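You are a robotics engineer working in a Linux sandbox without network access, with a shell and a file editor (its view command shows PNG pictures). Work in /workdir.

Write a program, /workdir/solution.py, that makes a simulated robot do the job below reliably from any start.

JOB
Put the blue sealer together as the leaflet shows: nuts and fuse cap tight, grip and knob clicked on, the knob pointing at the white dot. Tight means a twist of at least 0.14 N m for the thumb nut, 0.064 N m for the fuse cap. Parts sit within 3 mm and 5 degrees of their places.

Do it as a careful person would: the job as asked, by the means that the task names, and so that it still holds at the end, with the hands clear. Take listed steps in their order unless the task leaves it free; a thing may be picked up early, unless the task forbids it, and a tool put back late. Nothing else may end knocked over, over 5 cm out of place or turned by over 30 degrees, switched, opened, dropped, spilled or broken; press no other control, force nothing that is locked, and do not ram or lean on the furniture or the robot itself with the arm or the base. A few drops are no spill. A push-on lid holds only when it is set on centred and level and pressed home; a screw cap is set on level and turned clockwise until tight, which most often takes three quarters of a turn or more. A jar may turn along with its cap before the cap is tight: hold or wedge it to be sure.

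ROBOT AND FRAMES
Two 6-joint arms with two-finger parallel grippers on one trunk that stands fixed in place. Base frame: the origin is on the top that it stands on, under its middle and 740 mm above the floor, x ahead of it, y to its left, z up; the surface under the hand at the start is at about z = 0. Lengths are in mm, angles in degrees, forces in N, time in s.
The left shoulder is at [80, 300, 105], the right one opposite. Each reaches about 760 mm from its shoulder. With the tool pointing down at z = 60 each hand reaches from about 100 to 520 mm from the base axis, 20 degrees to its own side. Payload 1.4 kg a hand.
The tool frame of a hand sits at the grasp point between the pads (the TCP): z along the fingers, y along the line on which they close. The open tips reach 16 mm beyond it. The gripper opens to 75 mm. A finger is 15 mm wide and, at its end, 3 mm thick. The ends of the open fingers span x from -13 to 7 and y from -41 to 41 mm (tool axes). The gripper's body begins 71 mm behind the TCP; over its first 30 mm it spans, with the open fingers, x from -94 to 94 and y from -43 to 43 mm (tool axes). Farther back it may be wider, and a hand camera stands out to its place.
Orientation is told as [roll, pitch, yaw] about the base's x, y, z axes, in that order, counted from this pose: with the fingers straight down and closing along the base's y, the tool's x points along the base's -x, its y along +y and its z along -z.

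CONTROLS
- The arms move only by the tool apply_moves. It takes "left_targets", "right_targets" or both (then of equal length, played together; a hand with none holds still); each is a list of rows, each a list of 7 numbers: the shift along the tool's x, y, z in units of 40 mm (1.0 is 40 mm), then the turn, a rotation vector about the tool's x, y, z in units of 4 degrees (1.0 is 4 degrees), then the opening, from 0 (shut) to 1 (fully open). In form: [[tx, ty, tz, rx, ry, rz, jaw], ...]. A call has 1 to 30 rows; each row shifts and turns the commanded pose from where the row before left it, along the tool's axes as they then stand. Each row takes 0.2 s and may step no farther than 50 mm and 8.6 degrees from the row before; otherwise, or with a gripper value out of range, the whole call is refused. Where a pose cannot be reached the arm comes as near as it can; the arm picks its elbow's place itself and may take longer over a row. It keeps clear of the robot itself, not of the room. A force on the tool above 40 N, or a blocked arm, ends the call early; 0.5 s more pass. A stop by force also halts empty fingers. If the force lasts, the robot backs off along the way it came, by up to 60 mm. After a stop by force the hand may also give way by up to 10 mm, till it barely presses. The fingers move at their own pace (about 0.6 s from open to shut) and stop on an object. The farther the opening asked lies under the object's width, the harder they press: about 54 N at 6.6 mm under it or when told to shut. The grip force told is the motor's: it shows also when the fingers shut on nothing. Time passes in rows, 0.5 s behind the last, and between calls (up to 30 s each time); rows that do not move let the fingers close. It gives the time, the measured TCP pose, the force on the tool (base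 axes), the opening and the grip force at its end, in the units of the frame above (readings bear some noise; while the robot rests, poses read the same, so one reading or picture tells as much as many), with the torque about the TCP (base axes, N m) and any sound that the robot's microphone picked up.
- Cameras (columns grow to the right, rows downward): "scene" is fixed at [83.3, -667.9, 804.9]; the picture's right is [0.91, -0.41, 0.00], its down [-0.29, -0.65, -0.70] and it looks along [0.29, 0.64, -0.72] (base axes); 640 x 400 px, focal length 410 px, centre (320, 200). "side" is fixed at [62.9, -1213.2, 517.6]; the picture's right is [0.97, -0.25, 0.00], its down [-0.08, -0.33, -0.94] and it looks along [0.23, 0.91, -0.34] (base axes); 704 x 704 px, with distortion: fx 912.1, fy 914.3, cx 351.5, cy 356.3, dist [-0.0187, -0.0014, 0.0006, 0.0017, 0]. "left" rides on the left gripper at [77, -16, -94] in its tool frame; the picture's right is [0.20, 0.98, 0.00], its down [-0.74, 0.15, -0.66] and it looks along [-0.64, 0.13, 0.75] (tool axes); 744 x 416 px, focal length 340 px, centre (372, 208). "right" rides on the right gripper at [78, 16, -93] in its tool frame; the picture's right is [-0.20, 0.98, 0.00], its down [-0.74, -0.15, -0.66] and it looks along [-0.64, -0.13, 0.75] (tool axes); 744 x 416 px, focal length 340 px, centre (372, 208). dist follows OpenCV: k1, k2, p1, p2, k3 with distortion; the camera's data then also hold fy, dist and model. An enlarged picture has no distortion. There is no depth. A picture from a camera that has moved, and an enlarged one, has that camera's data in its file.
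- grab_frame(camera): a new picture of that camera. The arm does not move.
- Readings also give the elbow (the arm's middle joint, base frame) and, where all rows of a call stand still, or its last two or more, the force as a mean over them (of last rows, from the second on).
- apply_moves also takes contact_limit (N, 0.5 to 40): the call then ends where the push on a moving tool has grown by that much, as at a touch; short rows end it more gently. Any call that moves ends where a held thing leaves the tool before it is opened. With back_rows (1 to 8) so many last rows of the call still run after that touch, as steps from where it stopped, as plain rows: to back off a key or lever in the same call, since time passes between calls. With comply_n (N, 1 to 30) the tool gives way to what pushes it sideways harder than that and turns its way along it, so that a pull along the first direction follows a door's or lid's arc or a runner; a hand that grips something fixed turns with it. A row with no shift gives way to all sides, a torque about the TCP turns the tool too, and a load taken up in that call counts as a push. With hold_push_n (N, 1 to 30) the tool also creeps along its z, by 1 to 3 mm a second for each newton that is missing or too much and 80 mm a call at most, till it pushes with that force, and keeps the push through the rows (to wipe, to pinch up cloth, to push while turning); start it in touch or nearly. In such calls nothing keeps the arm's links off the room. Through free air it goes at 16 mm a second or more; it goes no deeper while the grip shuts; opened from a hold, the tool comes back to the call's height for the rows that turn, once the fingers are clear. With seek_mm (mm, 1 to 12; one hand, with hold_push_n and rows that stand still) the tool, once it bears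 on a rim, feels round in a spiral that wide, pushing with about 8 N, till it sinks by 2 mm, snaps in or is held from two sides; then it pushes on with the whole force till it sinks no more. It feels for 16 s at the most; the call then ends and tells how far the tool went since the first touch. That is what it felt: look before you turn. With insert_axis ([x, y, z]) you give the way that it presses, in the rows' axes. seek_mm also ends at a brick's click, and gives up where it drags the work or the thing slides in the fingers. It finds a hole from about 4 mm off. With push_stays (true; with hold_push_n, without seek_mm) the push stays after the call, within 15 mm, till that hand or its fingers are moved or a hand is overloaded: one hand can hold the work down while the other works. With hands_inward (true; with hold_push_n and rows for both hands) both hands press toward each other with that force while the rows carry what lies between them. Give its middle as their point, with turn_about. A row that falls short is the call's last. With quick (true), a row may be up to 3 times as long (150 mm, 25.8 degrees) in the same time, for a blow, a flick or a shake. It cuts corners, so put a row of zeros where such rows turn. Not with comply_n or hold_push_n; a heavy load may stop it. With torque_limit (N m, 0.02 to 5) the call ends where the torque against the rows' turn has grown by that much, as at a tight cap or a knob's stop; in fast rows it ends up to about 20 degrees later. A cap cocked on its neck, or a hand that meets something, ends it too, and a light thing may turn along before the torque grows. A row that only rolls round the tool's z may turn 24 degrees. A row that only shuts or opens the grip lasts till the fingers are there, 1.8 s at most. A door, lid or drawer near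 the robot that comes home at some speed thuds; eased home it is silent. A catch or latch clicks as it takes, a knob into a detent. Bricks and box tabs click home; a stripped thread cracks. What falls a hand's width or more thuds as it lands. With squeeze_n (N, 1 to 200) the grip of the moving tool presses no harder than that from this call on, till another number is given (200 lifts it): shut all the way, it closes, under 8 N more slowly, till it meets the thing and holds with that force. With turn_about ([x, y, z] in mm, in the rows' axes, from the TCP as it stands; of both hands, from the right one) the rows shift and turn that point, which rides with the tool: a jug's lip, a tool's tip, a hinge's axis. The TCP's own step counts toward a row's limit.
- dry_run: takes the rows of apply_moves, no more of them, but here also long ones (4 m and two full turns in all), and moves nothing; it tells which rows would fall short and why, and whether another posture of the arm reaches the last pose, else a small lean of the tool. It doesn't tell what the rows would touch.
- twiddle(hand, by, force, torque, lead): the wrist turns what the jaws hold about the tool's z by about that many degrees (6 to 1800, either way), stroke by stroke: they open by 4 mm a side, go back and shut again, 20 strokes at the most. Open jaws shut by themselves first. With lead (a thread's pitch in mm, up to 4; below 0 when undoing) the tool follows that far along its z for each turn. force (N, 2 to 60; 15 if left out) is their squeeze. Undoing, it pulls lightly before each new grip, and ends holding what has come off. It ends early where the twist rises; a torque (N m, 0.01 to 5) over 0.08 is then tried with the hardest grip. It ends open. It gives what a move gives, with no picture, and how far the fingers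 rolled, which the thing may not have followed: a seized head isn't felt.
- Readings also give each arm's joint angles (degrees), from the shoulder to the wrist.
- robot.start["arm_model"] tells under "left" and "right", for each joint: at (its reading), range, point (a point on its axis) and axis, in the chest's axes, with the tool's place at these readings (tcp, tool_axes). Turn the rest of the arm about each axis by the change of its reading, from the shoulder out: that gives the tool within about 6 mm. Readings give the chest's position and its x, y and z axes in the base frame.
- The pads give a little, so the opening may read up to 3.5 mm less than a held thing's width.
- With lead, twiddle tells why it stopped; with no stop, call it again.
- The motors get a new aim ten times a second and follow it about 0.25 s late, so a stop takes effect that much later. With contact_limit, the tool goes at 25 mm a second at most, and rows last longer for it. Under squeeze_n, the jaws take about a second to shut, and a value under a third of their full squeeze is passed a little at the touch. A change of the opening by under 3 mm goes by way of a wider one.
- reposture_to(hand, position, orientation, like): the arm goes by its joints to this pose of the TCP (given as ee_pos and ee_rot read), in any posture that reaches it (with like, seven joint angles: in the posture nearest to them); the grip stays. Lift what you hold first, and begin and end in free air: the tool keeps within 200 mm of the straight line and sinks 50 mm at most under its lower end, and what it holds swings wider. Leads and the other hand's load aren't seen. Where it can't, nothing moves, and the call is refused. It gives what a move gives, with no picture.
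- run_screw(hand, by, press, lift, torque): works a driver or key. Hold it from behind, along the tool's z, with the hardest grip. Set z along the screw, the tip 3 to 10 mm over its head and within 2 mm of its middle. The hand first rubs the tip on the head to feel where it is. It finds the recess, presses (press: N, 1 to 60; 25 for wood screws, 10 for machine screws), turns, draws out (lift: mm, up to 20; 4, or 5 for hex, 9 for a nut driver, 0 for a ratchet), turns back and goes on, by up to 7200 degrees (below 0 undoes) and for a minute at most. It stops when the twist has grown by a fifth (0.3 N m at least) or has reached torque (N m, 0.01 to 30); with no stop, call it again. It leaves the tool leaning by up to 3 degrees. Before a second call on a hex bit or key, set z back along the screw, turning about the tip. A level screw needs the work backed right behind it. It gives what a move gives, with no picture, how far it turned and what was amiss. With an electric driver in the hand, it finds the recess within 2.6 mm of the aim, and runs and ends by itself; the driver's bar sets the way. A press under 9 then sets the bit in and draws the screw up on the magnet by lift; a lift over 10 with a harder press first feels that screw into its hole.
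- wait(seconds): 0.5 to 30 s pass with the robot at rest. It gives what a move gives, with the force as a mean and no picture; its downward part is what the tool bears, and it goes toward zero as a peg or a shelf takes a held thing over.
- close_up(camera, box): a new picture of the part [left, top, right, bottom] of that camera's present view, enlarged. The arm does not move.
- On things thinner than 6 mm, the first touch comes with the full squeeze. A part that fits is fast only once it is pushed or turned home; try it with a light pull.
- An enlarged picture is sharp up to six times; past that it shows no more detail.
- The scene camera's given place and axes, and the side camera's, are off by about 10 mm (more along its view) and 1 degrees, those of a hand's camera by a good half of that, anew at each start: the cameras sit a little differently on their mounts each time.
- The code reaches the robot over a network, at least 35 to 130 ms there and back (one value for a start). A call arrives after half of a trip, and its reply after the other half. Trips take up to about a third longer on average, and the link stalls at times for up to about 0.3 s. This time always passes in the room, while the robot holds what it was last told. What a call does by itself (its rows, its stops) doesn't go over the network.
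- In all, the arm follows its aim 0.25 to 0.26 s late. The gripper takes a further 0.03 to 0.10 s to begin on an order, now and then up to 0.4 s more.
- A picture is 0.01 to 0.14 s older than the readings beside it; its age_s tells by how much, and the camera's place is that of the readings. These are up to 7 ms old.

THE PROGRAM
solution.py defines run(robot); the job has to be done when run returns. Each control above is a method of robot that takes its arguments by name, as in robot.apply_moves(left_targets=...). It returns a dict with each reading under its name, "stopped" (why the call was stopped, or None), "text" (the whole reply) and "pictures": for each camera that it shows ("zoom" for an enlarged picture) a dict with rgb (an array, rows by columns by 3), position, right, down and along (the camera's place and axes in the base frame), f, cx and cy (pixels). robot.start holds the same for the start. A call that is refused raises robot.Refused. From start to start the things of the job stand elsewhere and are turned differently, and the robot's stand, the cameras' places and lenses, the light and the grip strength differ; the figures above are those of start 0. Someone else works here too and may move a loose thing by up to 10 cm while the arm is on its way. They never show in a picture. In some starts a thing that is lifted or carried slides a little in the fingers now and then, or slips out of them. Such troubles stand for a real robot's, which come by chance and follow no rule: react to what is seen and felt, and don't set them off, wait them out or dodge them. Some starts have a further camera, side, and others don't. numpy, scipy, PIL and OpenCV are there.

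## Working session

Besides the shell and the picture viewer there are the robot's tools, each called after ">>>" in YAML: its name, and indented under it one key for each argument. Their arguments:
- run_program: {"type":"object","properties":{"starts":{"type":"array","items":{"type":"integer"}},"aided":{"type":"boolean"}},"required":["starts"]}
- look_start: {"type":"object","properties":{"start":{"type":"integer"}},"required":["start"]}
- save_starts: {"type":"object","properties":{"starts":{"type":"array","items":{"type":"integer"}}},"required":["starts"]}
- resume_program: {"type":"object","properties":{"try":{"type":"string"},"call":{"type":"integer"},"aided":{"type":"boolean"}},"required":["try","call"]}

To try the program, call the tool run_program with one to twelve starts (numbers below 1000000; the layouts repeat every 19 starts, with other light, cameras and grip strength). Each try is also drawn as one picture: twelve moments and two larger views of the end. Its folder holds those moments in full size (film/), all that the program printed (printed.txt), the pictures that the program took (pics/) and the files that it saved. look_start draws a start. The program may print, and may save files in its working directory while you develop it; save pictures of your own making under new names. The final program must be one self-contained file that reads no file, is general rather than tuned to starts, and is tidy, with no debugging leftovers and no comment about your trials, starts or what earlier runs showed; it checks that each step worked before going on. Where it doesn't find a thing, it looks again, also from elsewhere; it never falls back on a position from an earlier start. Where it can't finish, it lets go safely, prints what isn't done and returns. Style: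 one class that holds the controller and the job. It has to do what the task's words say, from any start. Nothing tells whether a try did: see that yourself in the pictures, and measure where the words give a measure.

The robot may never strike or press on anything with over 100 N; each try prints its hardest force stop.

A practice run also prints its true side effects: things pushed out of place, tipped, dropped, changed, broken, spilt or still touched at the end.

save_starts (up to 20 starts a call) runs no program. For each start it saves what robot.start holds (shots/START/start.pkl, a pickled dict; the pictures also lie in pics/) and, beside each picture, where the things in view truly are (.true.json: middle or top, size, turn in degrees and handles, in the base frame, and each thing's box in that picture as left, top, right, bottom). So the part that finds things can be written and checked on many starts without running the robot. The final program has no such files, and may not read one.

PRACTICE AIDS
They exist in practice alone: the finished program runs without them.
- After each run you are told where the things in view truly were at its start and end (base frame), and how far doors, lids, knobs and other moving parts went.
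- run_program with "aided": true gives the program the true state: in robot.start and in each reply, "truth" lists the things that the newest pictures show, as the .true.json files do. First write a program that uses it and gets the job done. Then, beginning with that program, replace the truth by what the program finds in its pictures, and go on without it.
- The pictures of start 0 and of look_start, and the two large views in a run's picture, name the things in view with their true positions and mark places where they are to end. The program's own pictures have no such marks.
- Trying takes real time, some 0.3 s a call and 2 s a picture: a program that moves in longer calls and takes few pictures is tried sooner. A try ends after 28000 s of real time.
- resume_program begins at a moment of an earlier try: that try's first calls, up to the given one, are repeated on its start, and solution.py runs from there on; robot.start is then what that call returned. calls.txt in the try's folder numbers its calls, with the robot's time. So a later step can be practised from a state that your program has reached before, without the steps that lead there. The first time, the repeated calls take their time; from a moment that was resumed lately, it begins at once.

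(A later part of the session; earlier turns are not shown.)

```bash
cd /workdir/src; cat e_find.py f_plan.py
```

```text
    # -------- finding things

    def screened(self, views, without=(), model=None):
        """The views, with all known things but some counted as blocking the sight."""
        things = [(bodies[bodies is BOARD:2], pose, 2.0) for bodies, pose in self.things(without) if bodies[0] is not (model or [None])[0]]
        return [altered(view, blockers=view.blockers + things) for view in views]

    def find_leaflet(self, views):
        found = []
        for y in (-100, 0, 100):
            foot = shift(self.base[0, 3] + 110, self.base[1, 3] + y)
            x, y, yaw = grid(spaced(96, 12), spaced(60, 12), spaced(9, 3)).T
            steps = step_between(foot @ LEANING, shift(x, y) @ foot @ turn(Z, yaw) @ LEANING)
            found.append(search(views, LEAFLET[:1], foot @ LEANING, steps, 6))
        pose, score = fit(views, LEAFLET[:1], max(found, key=lambda result: result[1])[0], (9, 9, 3, 0.2, 0.2, 3), 14)
        return pose if score > 0.45 else None

    def find_wall(self, views):
        """How far to the left the table ends at the wall, or None."""
        first = self.base[1, 3] + 200
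        flats = flattened(views, ((60, 660), (first, first + 400)), 0, 2)
        lines = -sum(edge_field(logs, TINTS["any"], 1) * share for logs, share in flats).real.mean(1)
        return first + 2 * np.argmax(lines > 0.9 * lines.max()) if lines.max() > 0.25 else None

    def spot(self, views, bodies, rest, period, area):
        """The poses and scores of what looks like a model that rests on the table, the best first."""
        radius = length(corners_of(bodies)[:, :2]).max()
        guesses = [guess for guess, _ in scan(views, bodies, rest, area, period, 6 if radius > 90 else 30)]
        if period == 360 and radius > 90:
            guesses += [guess @ turn(Z, 180) for guess in guesses]
        yaws = spaced(300 / radius * (radius > 30), 150 / radius)
        x, y, yaw = grid(spaced(7.5, 1.5), spaced(7.5, 1.5), yaws).T
        steps = step_between(rest, shift(x, y) @ turn(Z, yaw) @ rest)

        def mean(sightings):
            scores = sorted(score for score, _, _ in sightings)[-2:]
            return np.mean(scores) * (0.8 + 0.1 * len(scores)) if scores else 0

        def sighting(view, guess):
            guess = pointed(view, guess) if bodies is KNOB.bodies and guess[Z, Z] > 0.9 else guess
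            pose = fit([view], bodies, guess, (3, 3, 0.3, 0.3, 0.3, 4), 3, axes=SAME)[0]
            return likeness(view, bodies, pose), pose, view

        found = [[(*search([view], bodies, guess, steps, 1.1)[::-1], view) for view in best_views(views, bodies, guess, 3)] for guess in guesses]
        found = [[sighting(view, guess) for _, guess, view in sightings] for sightings in sorted(found, key=mean)[-12:] if sightings]
        return [(max(sightings, key=lambda seen: seen[0])[1], mean(sightings)) for sightings in sorted(found, key=mean)[::-1]]

    @property
    def board(self):
        return next((pose for bodies, pose in self.fixtures if bodies is BOARD), None)

    def work_area(self):
        return np.array([(15, self.limits[1, 0] - 20), (self.base[1, 3] - 480, self.limits[1, 1])])

    def doubts(self, kind, pose):
        """How often a close look has shown no such part at this place."""
        return sum(other is kind and length(apply(pose, kind.middle)[0] - place) < 15 for other, place in self.mistakes)

    def familiar(self, kind, pose):
        """How much a place looked like a part even before anything was moved, though none was found there."""
        if any(other is kind and length(apply(pose, kind.middle)[0] - place) < 25 + kind.high[X] for other, place in self.first_places):
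            return 0
        views = best_views(self.survey_views, kind.bodies, pose, 2)
        return max([0.25] + [self.refind(view, Part(kind, pose), [7])[1] for view in views]) - 0.25

    def vacant(self, kind, pose):
        """Whether a part could lie there: no known thing is in the way and no like part is fitted there."""
        fitted = [apply(self.base @ goal, kind.middle)[0] for other, goal in self.fitted() if other is kind]
        room = self.gaps(apply(pose, kind.balls[[0, -1] if kind is ELEMENT else slice(None), :3]), 0, floor=False).min()
        return room > (-2 if self.first_places else 2) and all(length(apply(pose, kind.middle)[0] - place) > 22 for place in fitted)

    def find_parts(self, views, kinds, area, least, moved=False):
        """Looks through pictures for the parts whose places are not known, and which may be known to have `moved`."""
        for kind in kinds:
            missing = [part for part in self.parts if part.kind is kind and part.pose is None and part.in_hand is None]
            if not missing:
                continue
            seen, fallen = self.screened(views), any(part.fallen for part in missing)
            levels = [(0, area)]
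            if self.board is not None and (fallen or kind in (PIN, ELEMENT, FUSE)):
                levels.append((14 if kind is ELEMENT else 8, np.transpose(extent(BOARD, self.board))[:2]))
            if fallen:
                levels += [(level, np.transpose(extent(BASE, self.base))[:2] + [-margin, margin])
                           for level, margin in [(BASE_HEIGHT, 15), (BASE_HEIGHT + 14, 15)] + [(BASE_HEIGHT / 2, 70)] * kind.long]
            found = [result for rest in kind.rests[:None if fallen else 1] for level, where in levels
                     for result in self.spot(seen, kind.bodies, shift(z=level) @ rest, kind.period if abs(rest[Z, Z]) > 0.9 else 360, where)]
            found = [(pose, score - 0.15 * min(self.doubts(kind, pose), 2) - np.interp(self.base[Y, 3] - pose[Y, 3], [415, 455], [0, 0.2]))
                     for pose, score in found if self.vacant(kind, pose)]
            found = [(pose, score - (self.familiar(kind, pose) if moved else 0)) for pose, score in found if score > least]
            for pose, score in sorted(found, key=lambda result: -result[1]):
                self.note(kind.name, place_of(pose), score, pose[Z, :3])
                if missing and score > least and self.vacant(kind, pose):
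                    missing.pop().pose = pose

    def look_round(self, hand, cells, unseen):
        """Takes a picture of those cells of the table that have been seen least."""
        self.park(OTHER[hand])
        self.go(hand, self.vantage(hand, cells, (260, 400), unseen + 1e-6)[0])
        return self.look(hand)

    def coverage(self, views, cells):
        """For each cell of the table, how much is left to be seen of it (1: all)."""
        unseen = 1.0 * (self.gaps(cells + 25 * UP, 0, self.parts, floor=False) > 0)
        for view in self.screened(views, self.parts):
            sight = place_of(view.camera) - cells
            seen = np.min([in_sight(view, cells + corner) for corner in grid([-15, 15], [-15, 15], [12])], 0)
            unseen *= 1 - 0.8 * seen * ((unit(sight)[:, 2] - 0.4) / 0.4).clip(0, 1) * (400 / length(sight)).clip(0, 1) ** 2
        return unseen

    def sweep(self, views, area, count):
        """Adds pictures of a part of the table, about `count` with each hand."""
        cells = grid(*(np.arange(low + 20, high - 10, 25) for low, high in area), [0])
        cells[(self.gaps(cells + 25 * UP, 0, self.parts, floor=False) < 0) & (length(cells - place_of(self.base)) < 185), Z] = BASE_HEIGHT
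        for hand in sorted(SIDES, key=lambda hand: abs(self.joints(hand) - PARKED).max() < 8):
            mine = cells[:, 1] * SIDES[hand] > -60
            for _ in range(round(2 * count * mine.mean())):
                views.append(self.look_round(hand, cells[mine], self.coverage(views, cells[mine]) ** 2))

    def survey(self):
        """Finds the leaflet, the wall, the board and the parts."""
        views, self.fixtures = self.survey_views, []
        self.limits[:, 1] = -600, max(self.limits[1, 1], self.base[1, 3] + 300)
        for _ in range(4):
            leaflet, wall = self.find_leaflet(self.screened(views)), self.find_wall(self.screened(views))
            if leaflet is not None and wall is not None:
                break
            self.sweep(views, self.work_area() + [(0, 0), (300, 150)], 1)
        else:
            raise Setback("the leaflet or the wall was not found")
        self.fixtures.append((LEAFLET, leaflet))
        self.limits[1, :2] = leaflet[0, 3] + 200, wall
        self.sweep(views, self.work_area(), 4)
        for least in (0.6, 0.5, 0.4):
            boards = [] if self.board is not None else self.spot(self.screened(views), BOARD, SAME, 360, self.work_area())
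            if boards and boards[0][1] > 0.45:
                self.fixtures.append((BOARD, boards[0][0]))
            self.find_parts(views, (LEVER, BAR, ELEMENT, GRIP, NUT, COVER, STRIP, KNOB, CAP, PIN), self.work_area(), least)
            self.recalibrate(views)
            if self.board is not None:
                next(part for part in self.parts if part.kind is FUSE).pose = self.board @ shift(-60, -30, 8)
            if all(part.pose is not None for part in self.parts):
                break
            self.sweep(views, self.work_area(), 2)
        self.limits[0, Z] = 0
        self.first_places = [(part.kind, part.middle()) for part in self.parts if part.pose is not None]

    def refind(self, view, part, reaches):
        """The pose of a part that lies near where it was, and how well the picture shows it. While that is poor,
        the search goes on with the next of its `reaches`."""
        kind, best = part.kind, (part.pose, -np.inf)
        view, = self.screened([view], [part])
        pixel = fineness(view, part.pose)
        for reach in reaches:
            pose = part.pose
            for size in (reach / 6, reach / 18):
                shifts, turns = grid(spaced(6.1 * size, size), spaced(6.1 * size, size), [0]), np.outer(spaced(4.1 * size * kind.long, size), UP)
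                pose = jostled([view], kind, pose, 0.6 * size * pixel, shifts, turns)[0]
            pose = pointed(view, pose) if kind is KNOB and pose[Z, Z] > 0.9 else pose
            pose = fit([view], kind.bodies, pose, (3, 3, 0.3, 0.4, 0.4, 4), max(4, 1.2 * pixel), axes=SAME)[0]
            score = likeness(view, kind.bodies, pose)
            best = (pose, score) if score > best[1] + 0.15 else best
            if best[1] > 0.65:
                break
        return best

    def examine(self, part, hand):
        """Has a close look at a part from above, to make sure of it and of how it lies."""
        kind = part.kind
        points = apply(part.pose, grid(*np.linspace(kind.low - 6, kind.high + 6, 3).T))
        framed = points + (25 if part.fallen else 12) * unit(points - points.mean(0))
        self.park(OTHER[hand])
        self.jaw[hand] = FULL_OPENING
        self.go(hand, self.vantage(hand, points, (190, 270))[0])
        views = [self.look(hand, framed)]
        if part.fallen:
            self.go(hand, self.vantage(hand, points, (190, 300), crossing=[unit(place_of(views[0].camera) - part.middle())])[0])
            views.append(self.look(hand, framed))
            self.note("guess", kind.name, part.pose, [v.n for v in views], self.base)
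            found = [identify(self.screened(views, [part]), kind, part.pose)]
        else:
            found = [self.refind(views[0], part, [12, 24])]
            if kind is LEVER:
                part.pose = part.pose @ turn(Z, 180)
                found.append(self.refind(views[0], part, [12, 24]))
        part.pose, score = max(found, key=lambda result: result[1])
        self.note("examined", kind.name, [result[1] for result in found], [v.n for v in views], part.pose, part.middle(), part.pose[Z, :3])
        least = np.interp(self.doubts(kind, part.pose), [0, 3], [0.42, 0.36] if part.fallen else [0.35, 0.2])
        if score > least or kind is FUSE and not part.fallen and self.setbacks < 2:
            part.false_finds = 0
            return True
        self.mistakes.append((kind, part.middle()))
        part.false_finds += 1
        part.lose(fallen=part.false_finds > 1)
        return False

    def locate(self, kind):
        """The loose parts of a kind. One that is missing is looked for where it was lost and, if need be, everywhere."""
        parts, views = [part for part in self.parts if part.kind is kind], []
        stages = ((130, 0.5), (160, 0.4), (250, 0.4), (900, 0.45), (900, 0.4), (900, 0.3))
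        for reach, least in stages[max(part.false_finds for part in parts) % 4:]:
            lost = [part for part in parts if part.pose is None and part.lost_at is not None]
            if any(part.pose is not None for part in parts) and (reach > 250 or not lost):
                break
            area = self.work_area()
            if lost:
                area = (lost[0].lost_at[:2, None] + [-reach, reach]).clip(area[:, :1], area[:, 1:])
            self.jaw = dict.fromkeys(SIDES, FULL_OPENING)
            self.sweep(views, area, 1 + reach // 250)
            self.find_parts(views, [kind], area, least, any(reach <= 250 or part.grasp is not None for part in lost))
            for part in lost:
                part.fallen |= part.pose is None
        if all(part.pose is None for part in parts):
            raise Setback(f"the {kind.name} was not found")
        return [part for part in parts if part.pose is not None]

    # -------- planning

    def toil(self, hand, tools, lift):
        """How hard it is for a hand to be at each of some poses and to lift from there."""
        steep = -tools[..., 2, 2] > 0.57
        toil, tools = np.full(steep.shape, np.inf), tools[steep]
        joints = joints_for(self.roots[hand], tools)
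        leeway = np.min([self.leeway(hand, joints), self.leeway(hand, joints_for(self.roots[hand], shift(*lift) @ tools))]
                        + [abs(joints - posture).max(1) - 8 for posture in self.refused[hand]], 0)
        tilt = np.degrees(np.arccos(-tools[:, 2, 2].clip(-1, 1)))
        toil[steep] = np.where(leeway > 4, (tilt / 25) ** 2 + (1 - leeway / 20).clip(0) ** 2 + (joints[:, 5] / 150) ** 2, np.inf)
        return toil

    def rate(self, hand, tools, extra, openings, lifts, part):
        """The costs of some poses of the tool, if the hand keeps clear of all but a part after each of the lifts.
        Only the most promising are worked out. After setbacks chance has a say, so that other ways are tried."""
        toil = self.toil(hand, tools, lifts[-1]) + extra + self.random.random(tools.shape[:-2]) * min(self.setbacks / 2, 2)
        costs, ranked = np.full(toil.shape, np.inf), np.argsort(toil, axis=None)[:np.isfinite(toil).sum()]
        for first in range(0, len(ranked), 400):
            some = np.unravel_index(ranked[first:first + 400], toil.shape)
            clear = np.min([self.clearance(hand, joints_for(self.roots[hand], shift(*lift) @ tools[some]),
                                           np.broadcast_to(openings, toil.shape)[some], (), [part], PARKED) for lift in lifts], 0)
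            costs[some] = toil[some] + np.where(clear > 0.3, 2 / clear.clip(1), np.inf)
            if np.isfinite(costs).sum() > 100:
                break
        return costs

    def options(self, hand, part, pose, lifts, room, extra=0.0):
        """For each grasp, the cost at the best of a part's like poses, with `room` beside the part, and that pose."""
        kind = part.kind
        poses = pose @ kind.turns
        costs = self.rate(hand, poses[:, None] @ kind.grasps, kind.awkward / 2 + extra, kind.widths + 2 * room, lifts, part)
        return costs.min(0), poses[costs.argmin(0)]

    def taking(self, hand, part, pose):
        return self.options(hand, part, pose, np.outer([0, 20], UP), 4)

    def fitting(self, hand, part, goal):
        """The options at a part's goal. The hand's camera has to see the base there, so it should not face away from it."""
        kind, tools = part.kind, (goal @ part.kind.turns)[:, None] @ part.kind.grasps
        blind = ((tools[..., :3, X] * (BASE_TOP.mean(0) - place_of(tools))).sum(-1) / 90).clip(0)
        lifts = np.outer([kind.drop, kind.entry + 8], self.base[:3, :3] @ kind.way)
        return self.options(hand, part, self.base @ goal, lifts, 2, np.where(kind.rough, np.inf, blind))

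    def resting_places(self, part, rest):
        """Poses on the table where a part may be set down, well clear of all else."""
        kind, middle = part.kind, 0.6 * self.base[1, 3]
        x, y, yaw = self.random.uniform((130, middle - 300, 0), (480, middle + 300, 360), (700, 3)).T
        poses = shift(x, y) @ turn(Z, yaw) @ rest
        gaps = self.gaps(apply(poses, kind.balls[:, :3]), kind.balls[:, 3], [part], floor=False).min(1)
        return poses[(gaps > 22) & (y > self.base[1, 3] - 330)][:200]

    def meeting(self, hand, part, grasp, other):
        """A low posture in which a hand holds a part by one grasp so that the other hand can take it by another."""
        kind, poses = part.kind, shift(*self.random.uniform((170, -220, 70), (450, 220, 240), (12000, 3)).T)
        poses[:, :3, :3] = Rotation.from_quat(self.random.normal(size=(len(poses), 4))).as_matrix()
        postures = {who: np.array([joints_for(self.roots[who], poses @ tool @ shift(z=-back)) for back in (0, 55)])
                    for who, tool in ((hand, grasp), (OTHER[hand], other))}
        leeway = np.min([self.leeway(who, joints).min(0) for who, joints in postures.items()], 0)
        over_base = self.gaps(place_of(poses) * [1, 1, 0], 0, self.parts, floor=False) < 60
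        load = np.c_[apply(inverse(grasp), kind.balls[:, :3]), kind.balls[:, 3]]
        for i in np.argsort(np.where(leeway > 10, poses[:, Z, 3] - 3 * leeway.clip(0, 25) + 50 * over_base, np.inf))[:min(60, (leeway > 10).sum())]:
            arms = [arm_balls(who, self.roots[who], joints[:1, i], kind.width + 10) for who, joints in postures.items()]
            if apart(*arms[0], arms[1][0][0], arms[1][1])[0] > -1 and all(
                    self.clearance(who, joints[:, i], FULL_OPENING, load if who == hand else (), [part], PARKED).min() > 18
                    for who, joints in postures.items()):
                return postures[hand][0, i]
        return None

    def handover(self, hand, part, costs, onward):
        """The best way for a hand to take a part and pass it to the other, given what each grasp costs either."""
        kind, pairs = part.kind, []
        turned, second = grid(range(len(kind.turns)), np.flatnonzero(np.isfinite(onward))).astype(int).T
        others = kind.turns[turned] @ kind.grasps[second]
        middles, radii = hand_balls(OTHER[hand], kind.widths[second] + 12)
        for first in np.argsort(costs)[:min(16, np.isfinite(costs).sum())]:
            mine, sizes = hand_balls(hand, kind.widths[first] + 8)
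            room = apart(apply(others, middles), radii, apply(kind.squared[first], mine), sizes)
            total = costs[first] + onward[second] + np.where(room > 0.5, 8 / room.clip(1), np.inf)
            pairs += [(total[i], first, i) for i in np.argsort(total)[:3] if np.isfinite(total[i])]
        for cost, first, i in sorted(pairs)[:12]:
            posture = self.meeting(hand, part, kind.squared[first], others[i])
            if posture is not None:
                return SimpleNamespace(cost=cost, grasp=first, posture=posture, turned=kind.turns[turned[i]], second=second[i])
        return None

    def plan(self, parts, goal):
        """Which of some like parts to take next, with which hand and grasp, and where to put it: at its goal or,
        where a new grasp does better, on the table or into the other hand. None if there is no way."""
        kind, plans = parts[0].kind, []
        fits = {hand: self.fitting(hand, parts[0], goal) for hand in SIDES}
        takes = {(part, hand): self.taking(hand, part, part.pose) for part in parts for hand in SIDES}
        toppled = [part for part in parts if part.pose[Z, Z] < 0.7 and kind is not PIN]
        unsure = toppled if kind is KNOB else []

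        def consider(puts, extra, final):
            for (part, hand), (costs, poses) in takes.items():
                total = costs + puts[hand][0] + (np.inf if final and part in unsure else extra)
                best = total.argmin()
                plans.append(SimpleNamespace(cost=total[best], part=part, hand=hand, grasp=best, start=poses[best],
                                             end=puts[hand][1][best], final=final, passing=None))

        def roughly(hand, costs):
            best = np.argsort(costs)[:40]
            tools = (places[:, None] @ kind.turns[::2 - kind.long])[:, :, None] @ kind.grasps[best]
            return (self.toil(hand, tools, 20 * UP) + costs[best]).min((1, 2))

        consider(fits, 0, True)
        if min(plan.cost for plan in plans) > 4 and kind is not FUSE:
            places = self.resting_places(parts[0], kind.rests[0])
            there = np.min([roughly(hand, costs) for (_, hand), (costs, _) in takes.items()], 0)
            onward = np.min([roughly(hand, fits[hand][0]) for hand in SIDES], 0)
            for place in places[np.argsort(there + onward.clip(0, 20))[:5]]:
                puts = {hand: self.taking(hand, parts[0], place) for hand in SIDES}
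                consider(puts, 1.5 + min(20, *((puts[hand][0] + fits[hand][0]).min() for hand in SIDES)), False)
        for (part, hand), (costs, poses) in takes.items():
            if min(plan.cost for plan in plans) > costs.min() + 9 and (part in toppled or kind is FUSE):
                onward, ends = fits[OTHER[hand]]
                spare = np.where(kind.rough | (kind is FUSE), np.inf, 6 + kind.awkward + 3 * (1 + kind.grasps[:, Z, Z]))
                passing = self.handover(hand, part, costs, spare if part in unsure else np.minimum(onward, spare))
                if passing is not None:
                    plans.append(SimpleNamespace(
                        cost=passing.cost + 6, part=part, hand=hand, grasp=passing.grasp, start=poses[passing.grasp],
                        end=ends[passing.second], final=np.isfinite(onward[passing.second]) and part not in unsure, passing=passing))
        return min((plan for plan in plans if np.isfinite(plan.cost)), key=lambda plan: plan.cost, default=None)
```

```bash
cd /workdir/src; cat g_handle.py
```

```text
    # -------- handling

    def surroundings(self, kind, pose, margin):
        return apply(pose, grid(*np.transpose([kind.low - margin, kind.high + margin])))

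    def open_for(self, hand, posture, openings, enough, without=()):
        """Chooses the widest of some openings that leaves the hand room enough in a posture, else the roomiest."""
        openings = np.minimum(openings, FULL_OPENING)
        self.jaw[hand] = openings[self.clearance(hand, [posture] * len(openings), openings, (), without).clip(None, enough).argmax()]

    def approach(self, hand, part, pose, grasp):
        """Brings the open hand in front of a part."""
        posture = self.posture(hand, pose @ part.kind.grasps[grasp] @ shift(z=-45))
        self.open_for(hand, posture, part.kind.widths[grasp] + np.arange(40, 7, -8), 8)
        self.go(hand, posture)

    def enclose(self, hand, part, pose, grasp):
        """Brings the open fingers round a part."""
        kind, tool = part.kind, pose @ part.kind.grasps[grasp]
        self.open_for(hand, self.posture(hand, tool), kind.widths[grasp] + np.arange(14, 5, -2), 3, [part])
        tips, back = apply(kind.grasps[grasp], TIP * UP)[0], -kind.grasps[grasp][:3, Z]
        deep = np.clip((np.where(back > 0, kind.high - tips, tips - kind.low) / abs(back).clip(1e-3)).min() + 4, 7, 22)
        self.glide(hand, tool @ shift(z=-deep - 10), pace=8)
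        self.arrive(hand, tool @ shift(z=-deep), 1.3)
        self.glide(hand, tool, pace=2.5)

    def feel_table(self, hand):
        """The table's height beside a part that the fingers are round, as their tips feel it, if they can get there."""
        tool, tips = self.tool(hand), grid((-4.7, 3.8), (self.jaw[hand] / 2 + 1) * np.array([-1, 1]), [TIP])
        height = apply(tool, tips)[:, Z].min()
        if height > 13 or self.clearance(hand, self.posture(hand, shift(z=2 - height) @ tool), self.jaw[hand])[0] < 0.3:
            return None
        self.glide(hand, shift(z=-height - 7) @ tool, pace=2.5)
        return apply(self.tool(hand), tips)[:, Z].min()

    def clasp(self, hand, part, pose, grasp):
        """Shuts the fingers on a part and checks that they have it."""
        kind, tool = part.kind, pose @ part.kind.grasps[grasp]
        if length(place_of(tool) - place_of(self.tool(hand))) > 8:
            self.refused[hand].append(self.posture(hand, tool))
            raise Setback(f"the fingers did not get round the {kind.name}")
        self.grip(hand, 0, squeeze_n=kind.squeeze)
        self.note("gripped", kind.name, self.opening(hand), step_between(tool, self.tool(hand)))
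        if not max(kind.widths[grasp] - 4.5, 1) < self.opening(hand) < kind.widths[grasp] + 4:
            self.mistakes.append((kind, apply(pose, kind.middle)[0]))
            if part.pose is not None:
                part.lose(fallen=not kind.long)
            raise Setback(f"the {kind.name} was not caught")
        part.pose, part.grasp, part.in_hand = None, grasp, between_pads(inverse(self.tool(hand)) @ pose, kind.squared[grasp])
        self.load[hand], part.fallen = part, part.fallen and kind.rough[grasp]

    def take(self, hand, part, pose, grasp):
        """Takes hold of a part where it lies."""
        kind, part.pose = part.kind, pose
        self.park(OTHER[hand])
        self.approach(hand, part, pose, grasp)
        view = self.look(hand, self.surroundings(kind, pose, 14))
        pose, score = self.refind(view, part, [7, 18])
        self.note("before", kind.name, score, step_between(part.pose, pose), view.n, pose)
        if score < (0.12 if kind in (FUSE, ELEMENT) else 0.25) - 0.03 * self.setbacks:
            raise Setback(f"the {kind.name} is not where it was")
        part.pose = pose
        self.enclose(hand, part, pose, grasp)
        bottom = extent(kind.bodies, pose)[0][Z]
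        table = self.feel_table(hand) if bottom < 4 else None
        self.note("table", table, bottom)
        if table is not None:
            sight = place_of(view.camera) - part.middle()
            pose = shift(*sight * (min(table, 6) - bottom) / sight[Z]) @ pose
            self.enclose(hand, part, pose, grasp)
        self.clasp(hand, part, pose, grasp)

    def lift(self, hand):
        self.glide(hand, shift(z=16) @ self.tool(hand))
        self.glide(hand, shift(z=26) @ self.tool(hand), pace=10)

    def hand_over(self, hand, passing):
        """Passes a hand's load to the other hand."""
        taker, part = OTHER[hand], self.load[hand]
        self.go(hand, passing.posture)
        self.approach(taker, part, self.tool(hand) @ part.in_hand @ passing.turned, passing.second)
        tool = self.tool(hand)
        points = np.vstack([self.surroundings(part.kind, tool @ part.in_hand, 12), apply(tool, grid((-30, 10), (-30, 30), [-20]))])
        mine, theirs = ([self.look(who), self.look(who, points)] for who in (hand, taker))
        bodies = hand_bodies(self.opening(hand)) + placed(part.kind.bodies, part.in_hand, True)
        bare = [altered(view, blockers=view.blockers[:2]) for view in theirs]
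        seen = search(bare[:1], bodies, tool, grid(*[spaced(12, 1.5)] * 3, [0], [0], [0]), 2.5)[0]
        seen, score = fit(bare, bodies, tool, (6, 6, 6, 1, 1, 1), 8, seen)
        self.note("passing", part.kind.name, score, step_between(tool, seen), [v.n for v in mine + theirs], tool, seen, part.in_hand, self.opening(hand))
        for view in theirs:
            view.camera = tool @ inverse(seen) @ view.camera
        self.sight_load(hand, mine + theirs)
        pose = seen @ part.in_hand @ passing.turned
        self.enclose(taker, part, pose, passing.second)
        self.clasp(taker, part, pose, passing.second)
        self.load[hand] = None
        self.back_off(hand)
        self.park(hand)

    def sight_base(self, hand, points):
        """A whole picture, one enlarged round some points, and the base's pose as they show it."""
        views = [self.look(hand), self.look(hand, points)]
        loads = [(part.kind.bodies, self.tool(holder) @ part.in_hand, 2.0) for holder, part in self.load.items() if part is not None]
        seen = [altered(view, blockers=view.blockers + loads) for view in self.screened(views, (), BASE)]
        guess, slack = levelled(self.base, BASE_HEIGHT), (12, 12, 5, 0.8, 0.8, 3)
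        pose = search(seen[:1], self.sealer, self.base, steps_round(self.base, seen[0], spaced(12, 1), spaced(4, 4), yaw=spaced(3, 1.5)), 1.5)[0]
        pose = fit(seen[:1], self.sealer, guess, slack, 6, pose)[0]
        pose, score = fit(seen, self.sealer, guess, slack, 5, pose)
        self.note("base", score, step_between(guess, pose), views[0].n, pose)
        self.base_lost = score < 0.4
        if self.base_lost:
            raise Setback("the base was not made out")
        return views, pose

    def observe(self, hand, points, watched=True):
        """Pictures of work on the base from the working hand and from the other, brought into line by the base."""
        views, self.base = self.sight_base(hand, points)
        if watched:
            more, base = self.sight_base(OTHER[hand], points)
            for view in more:
                view.camera = self.base @ inverse(base) @ view.camera
            views += more
        for view in views:
            view.blockers = view.blockers + [(self.sealer, self.base, -0.5)]
        return views

    def watch(self, hand, kind, pose, crossing=(), unlike=()):
        """Sends a hand to where its camera sees a part and the base, from above or `crossing` some directions."""
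        part = apply(pose, grid(np.linspace(kind.low[X], kind.high[X], 5), [0], np.linspace(kind.low[Z] + 2, kind.high[Z], 3)))
        points, worth = np.vstack([part, apply(self.base, BASE_TOP)]), np.repeat([0.7, 0.25], [len(part), len(BASE_TOP)])
        self.jaw[hand] = FULL_OPENING
        self.go(hand, self.vantage(hand, points, (200, 400) if len(crossing) else (170, 260), worth, unlike, crossing)[0])

    def watch_load(self, hand, unlike=()):
        """Sends the other hand to where it sees a hand's load from aside."""
        part, tool = self.load[hand], self.tool(hand)
        self.watch(OTHER[hand], part.kind, tool @ part.in_hand, tool[:3, (X, Z)].T, unlike)

    def gather(self, kind, pose):
        """Sends both hands to look at a place on the base, and tells the one that looks from above."""
        hand = self.nearest(place_of(pose))
        self.park(OTHER[hand])
        self.watch(hand, kind, pose)
        self.watch(OTHER[hand], kind, pose, [unit(place_of(self.tool(hand) @ self.mount[hand]) - place_of(pose))])
        return hand

    def sight_load(self, hand, views):
        """Brings up to date how a part sits in the hand, if the pictures leave no doubt. Tells how well they show it."""
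        part, tool = self.load[hand], self.tool(hand)
        kind, guess = part.kind, tool @ between_pads(part.in_hand, part.kind.squared[part.grasp])
        pose, trust = sight_held([coarsened(view, guess) for view in views], kind, tool, guess)
        self.note("load", kind.name, trust, step_between(tool @ PINCH, pose @ inverse(guess) @ tool @ PINCH), [v.n for v in views], pose, self.base, [agreement(coarsened(v, guess), kind.bodies, pose, 1.2) for v in views[1::2]])
        if not kind.long:
            trust -= np.interp(length(apply(pose, kind.middle) - apply(guess, kind.middle))[0], [3, 10], [0, 0.15])
        if trust > TRUSTED:
            part.in_hand = inverse(tool) @ pose
        return trust

    def tool_for(self, hand, goal, lift):
        """The tool's pose that holds its load `lift` short of a goal on the base."""
        part = self.load[hand]
        return self.base @ shift(*lift * part.kind.way) @ goal @ inverse(part.in_hand)

    def misses(self, kind, pose, goal):
        """How far a part's ends are from their places at most: along the way that it comes, and across it."""
        gaps = apply(inverse(self.base) @ pose, kind.ends) - apply(goal, kind.ends)
        askew = 0.6 * abs(yaw_of(inverse(self.base @ goal) @ pose)) if kind is KNOB else 0
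        return (gaps @ kind.way).max(), max(length(np.cross(gaps, kind.way)).max(), askew)

    def at_place(self, kind, middle, goal):
        """Whether a part with its middle there is in its place, or partly so."""
        gap = apply(inverse(self.base), middle)[0] - apply(goal, kind.middle)[0]
        return gap @ kind.way < kind.entry + 2 and length(np.cross(gap, kind.way)) < 7

    def held_misses(self, hand, goal):
        part = self.load[hand]
        return self.misses(part.kind, self.tool(hand) @ part.in_hand, goal)

    def measure(self, hand, goal):
        """Looks at the base and at the load, unless that is deep in its place, and tells how it misses its goal."""
        part = self.load[hand]
        kind, sunk = part.kind, part.kind.entry - self.held_misses(hand, goal)[0]
        points = np.vstack([self.surroundings(kind, pose, 8) for pose in (self.base @ goal, self.tool(hand) @ part.in_hand)])
        if kind in (FUSE, CAP, PIN, GRIP) and sunk > 6 - 2 * (kind is GRIP):
            self.observe(hand, points, False)
        else:
            tried = []
            while self.sight_load(hand, self.observe(hand, points)) < TRUSTED - 0.04 * self.setbacks and sunk < 1:
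                tried.append(self.joints(OTHER[hand]))
                if len(tried) > 2:
                    part.fallen = True
                    raise Setback(f"the {kind.name} does not sit in the fingers as it should")
                self.watch_load(hand, tried)
        self.note("misses", *self.held_misses(hand, goal), step_between(self.base @ goal, self.tool(hand) @ part.in_hand))
        return self.held_misses(hand, goal)

    def inspect(self, hand, part, goal, watched=True):
        """Looks where a part is that should be at its goal, and tells how far short of it."""
        kind, place = part.kind, self.base @ goal
        self.grip(hand, FULL_OPENING)
        views = self.observe(hand, self.surroundings(kind, place, 14), watched)
        place, loose = self.base @ goal, watched and kind not in (FUSE, PIN)
        lift, x, y, yaw = grid(np.arange(-2, kind.entry + 2), spaced(4 * loose * (not kind.long), 1), spaced(4 * loose, 1),
                               spaced(600 / kind.high[X] * kind.long * loose, 70 / kind.high[X])).T
        trials = [self.base @ shift(*np.outer(lift, kind.way).T) @ goal @ shift(x, y) @ turn(Z, yaw) @ inverse(place),
                  place @ shift(spaced(12 * kind.long * loose, 0.7)) @ inverse(place)]
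        slack = (3, 3, 4, 2 - 1.5 * kind.long, 2, 4) if loose else (*0.3 + 4 * abs(kind.way @ goal[:3, :3]), 0.3, 0.3, 0.3)
        part.pose, score = sight_moved(views, kind, place, trials, slack)
        self.note("inspect", kind.name, score, step_between(place, part.pose), [v.n for v in views], part.pose, self.base, [agreement(coarsened(v, place), kind.bodies, part.pose, 1.2) for v in views[1::2]])
        if score < 0.35:
            part.lose()
            return np.inf
        return self.misses(kind, part.pose, goal)[0]

    def back_off(self, hand):
        """Opens the fingers a little and draws them back."""
        self.grip(hand, self.opening(hand) + 9)
        self.glide(hand, self.tool(hand) @ shift(z=-14), pace=3)
        self.glide(hand, self.tool(hand) @ shift(z=-28), pace=10)

    def let_go(self, hand):
        part, self.load[hand] = self.load[hand], None
        part.pose, part.in_hand = self.tool(hand) @ part.in_hand, None
        self.back_off(hand)

    def set_down(self, hand, pose):
        """Stands the load on the table."""
        part = self.load[hand]
        tool = pose @ inverse(part.in_hand)
        self.go(hand, self.posture(hand, shift(z=28) @ tool))
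        self.glide(hand, shift(z=-3) @ tool)
        self.let_go(hand)
        part.pose, part.fallen = pose, part.fallen or pose[Z, :3] @ part.kind.rests[0][Z, :3] < 0.9

    def put_away(self, hand):
        """Sets the load down wherever that is easy, upright if it can be."""
        part = self.load[hand]
        self.park(OTHER[hand])
        hanging = DOWN @ part.in_hand
        for rest in part.kind.rests + [shift(z=max(-extent(part.kind.bodies, hanging)[0][Z], TIP + 2)) @ hanging]:
            poses = self.resting_places(part, rest)[:, None] @ part.kind.turns
            far = length(place_of(poses) - place_of(self.tool(hand))) / 300
            costs = self.rate(hand, poses @ inverse(part.in_hand), far, self.opening(hand) + 9, np.outer([1.5, 28], UP), part)
            if np.isfinite(costs).any():
                return self.set_down(hand, poses[np.unravel_index(costs.argmin(), costs.shape)])
        raise Setback(f"there is no place for the {part.kind.name}")

    def rub(self, part, spots, moves):
        """Brings the shut fingertips down to the handiest of some spots on or beside a part, and through moves from there."""
        yaw, tilt, lean = grid(np.arange(0, 360, 30), spaced(50, 10), spaced(45, 15)).T
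        tools = shift(*spots.T)[:, None] @ turn(Z, yaw) @ turn(Y, tilt) @ turn(X, lean) @ DOWN @ shift(z=-TIP)
        on_top = moves[0][Z] < -5
        lifts = np.array([0 * UP, moves[-1] * (1, 1, 0) * on_top, 22 * UP]) + 3 * UP
        costs = {hand: self.rate(hand, tools, np.arange(len(spots))[:, None] / 2, 0, lifts, part if on_top else None) for hand in SIDES}
        hand = min(SIDES, key=lambda hand: costs[hand].min())
        if not np.isfinite(costs[hand]).any():
            raise Setback(f"the {part.kind.name} can't be reached")
        tool = tools[np.unravel_index(costs[hand].argmin(), costs[hand].shape)]
        self.park(OTHER[hand])
        self.jaw[hand] = FULL_OPENING / 2
        self.go(hand, self.posture(hand, shift(z=25) @ tool @ shift(z=-20)))
        before, on_base, points = part.pose, inverse(self.base) @ part.pose, self.surroundings(part.kind, part.pose, 14)
        if part.middle()[Z] > BASE_HEIGHT:
            self.observe(hand, points, False)
            part.pose = self.base @ on_base
        else:
            part.pose = self.refind(self.look(hand, points), part, [7, 18])[0]
        tool = part.pose @ inverse(before) @ tool
        self.note("rub", part.kind.name, hand, costs[hand].min(), -tool[2, 2], step_between(before, part.pose))
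        self.jaw[hand] = 0
        self.glide(hand, shift(z=22) @ tool, pace=8)
        self.arrive(hand, shift(z=15) @ tool, 1.3)
        self.glide(hand, *shift(*np.transpose(moves)) @ tool, pace=2.5)
        self.note("rubbed", step_between(tool, self.tool(hand)), np.array(self.reply[hand + "_wrist_force"]))
        self.glide(hand, self.tool(hand) if on_top else tool)
        self.glide(hand, shift(z=30) @ self.tool(hand), pace=6)

    def drag(self, part):
        """Slides a part that is hard to take toward where there is more room and the reach is shorter."""
        kind, (far, angle) = part.kind, grid([55, 95], np.arange(16) * np.pi / 8).T
        moves = np.c_[far * np.cos(angle), far * np.sin(angle), 0 * far]
        points = apply(part.pose, kind.balls[:, :3]) + np.multiply.outer([0.2, 0.45, 0.7, 1], moves)[:, :, None]
        room = self.gaps(points, 0, [part], floor=False).min(2).clip(None, 50).sum(0)
        reach = np.min([abs(length(part.middle() + moves - place_of(root)) - 300).clip(130) for root in self.roots.values()], 0)
        move = moves[(room - reach / 2 - far / 8 + self.random.random(len(far)) * 8 * self.setbacks).argmax()]
        body = kind.bodies[0]
        spots = apply(part.pose, body.middle + np.outer([0, -0.3, 0.3, -0.6, 0.6][:1 + 4 * kind.long], body.half * AHEAD))
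        spots[:, Z] = extent(kind.bodies if kind is PIN else [body], part.pose)[1][Z]
        self.note("drag", kind.name, part.middle(), move)
        self.rub(part, spots, np.array([0 * move, move]) - 10 * UP)
        part.pose = shift(*move) @ part.pose
        part.lose(fallen=not kind.long)

    def fetch(self, kind, goal, part=None):
        """Gets a part into a hand in a grasp that suits its goal. Tells the hand and how the part is to be turned there."""
        for attempt in range(7):
            parts = self.locate(kind) if part is None or part.pose is None else [part]
            parts = [part for part in parts if part.middle()[Z] > BASE_HEIGHT / 2] or parts
            plan = self.plan(parts, goal)
            part = parts[0] if plan is None else plan.part
            there = self.at_place(kind, part.middle(), goal)
            if not there:
                if not self.examine(part, self.nearest(part.middle()) if plan is None else plan.hand):
                    continue
                plan = self.plan([part], goal)
            draggable = kind.long and extent(kind.bodies, part.pose)[0][Z] < 4 and attempt < 2
            if plan is None or draggable and plan.cost > (12, 7.5, np.inf)[self.setbacks % 3]:
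                self.drag(part)
                continue
            self.note("plan", kind.name, plan.hand, plan.cost, plan.final, plan.passing is not None, -(plan.start @ kind.grasps[plan.grasp])[2, 2], kind.rough[plan.grasp])
            hand, end = plan.hand, inverse(self.base) @ plan.end
            self.take(hand, part, plan.start, plan.grasp)
            if not (there and plan.final):
                self.lift(hand)
            if plan.passing is not None:
                self.hand_over(hand, plan.passing)
                hand = OTHER[hand]
            if plan.final:
                return hand, end
            if plan.passing is None:
                self.set_down(hand, plan.end)
            else:
                self.put_away(hand)
        raise Setback(f"the {kind.name} could not be taken in a way that suits its place")
```

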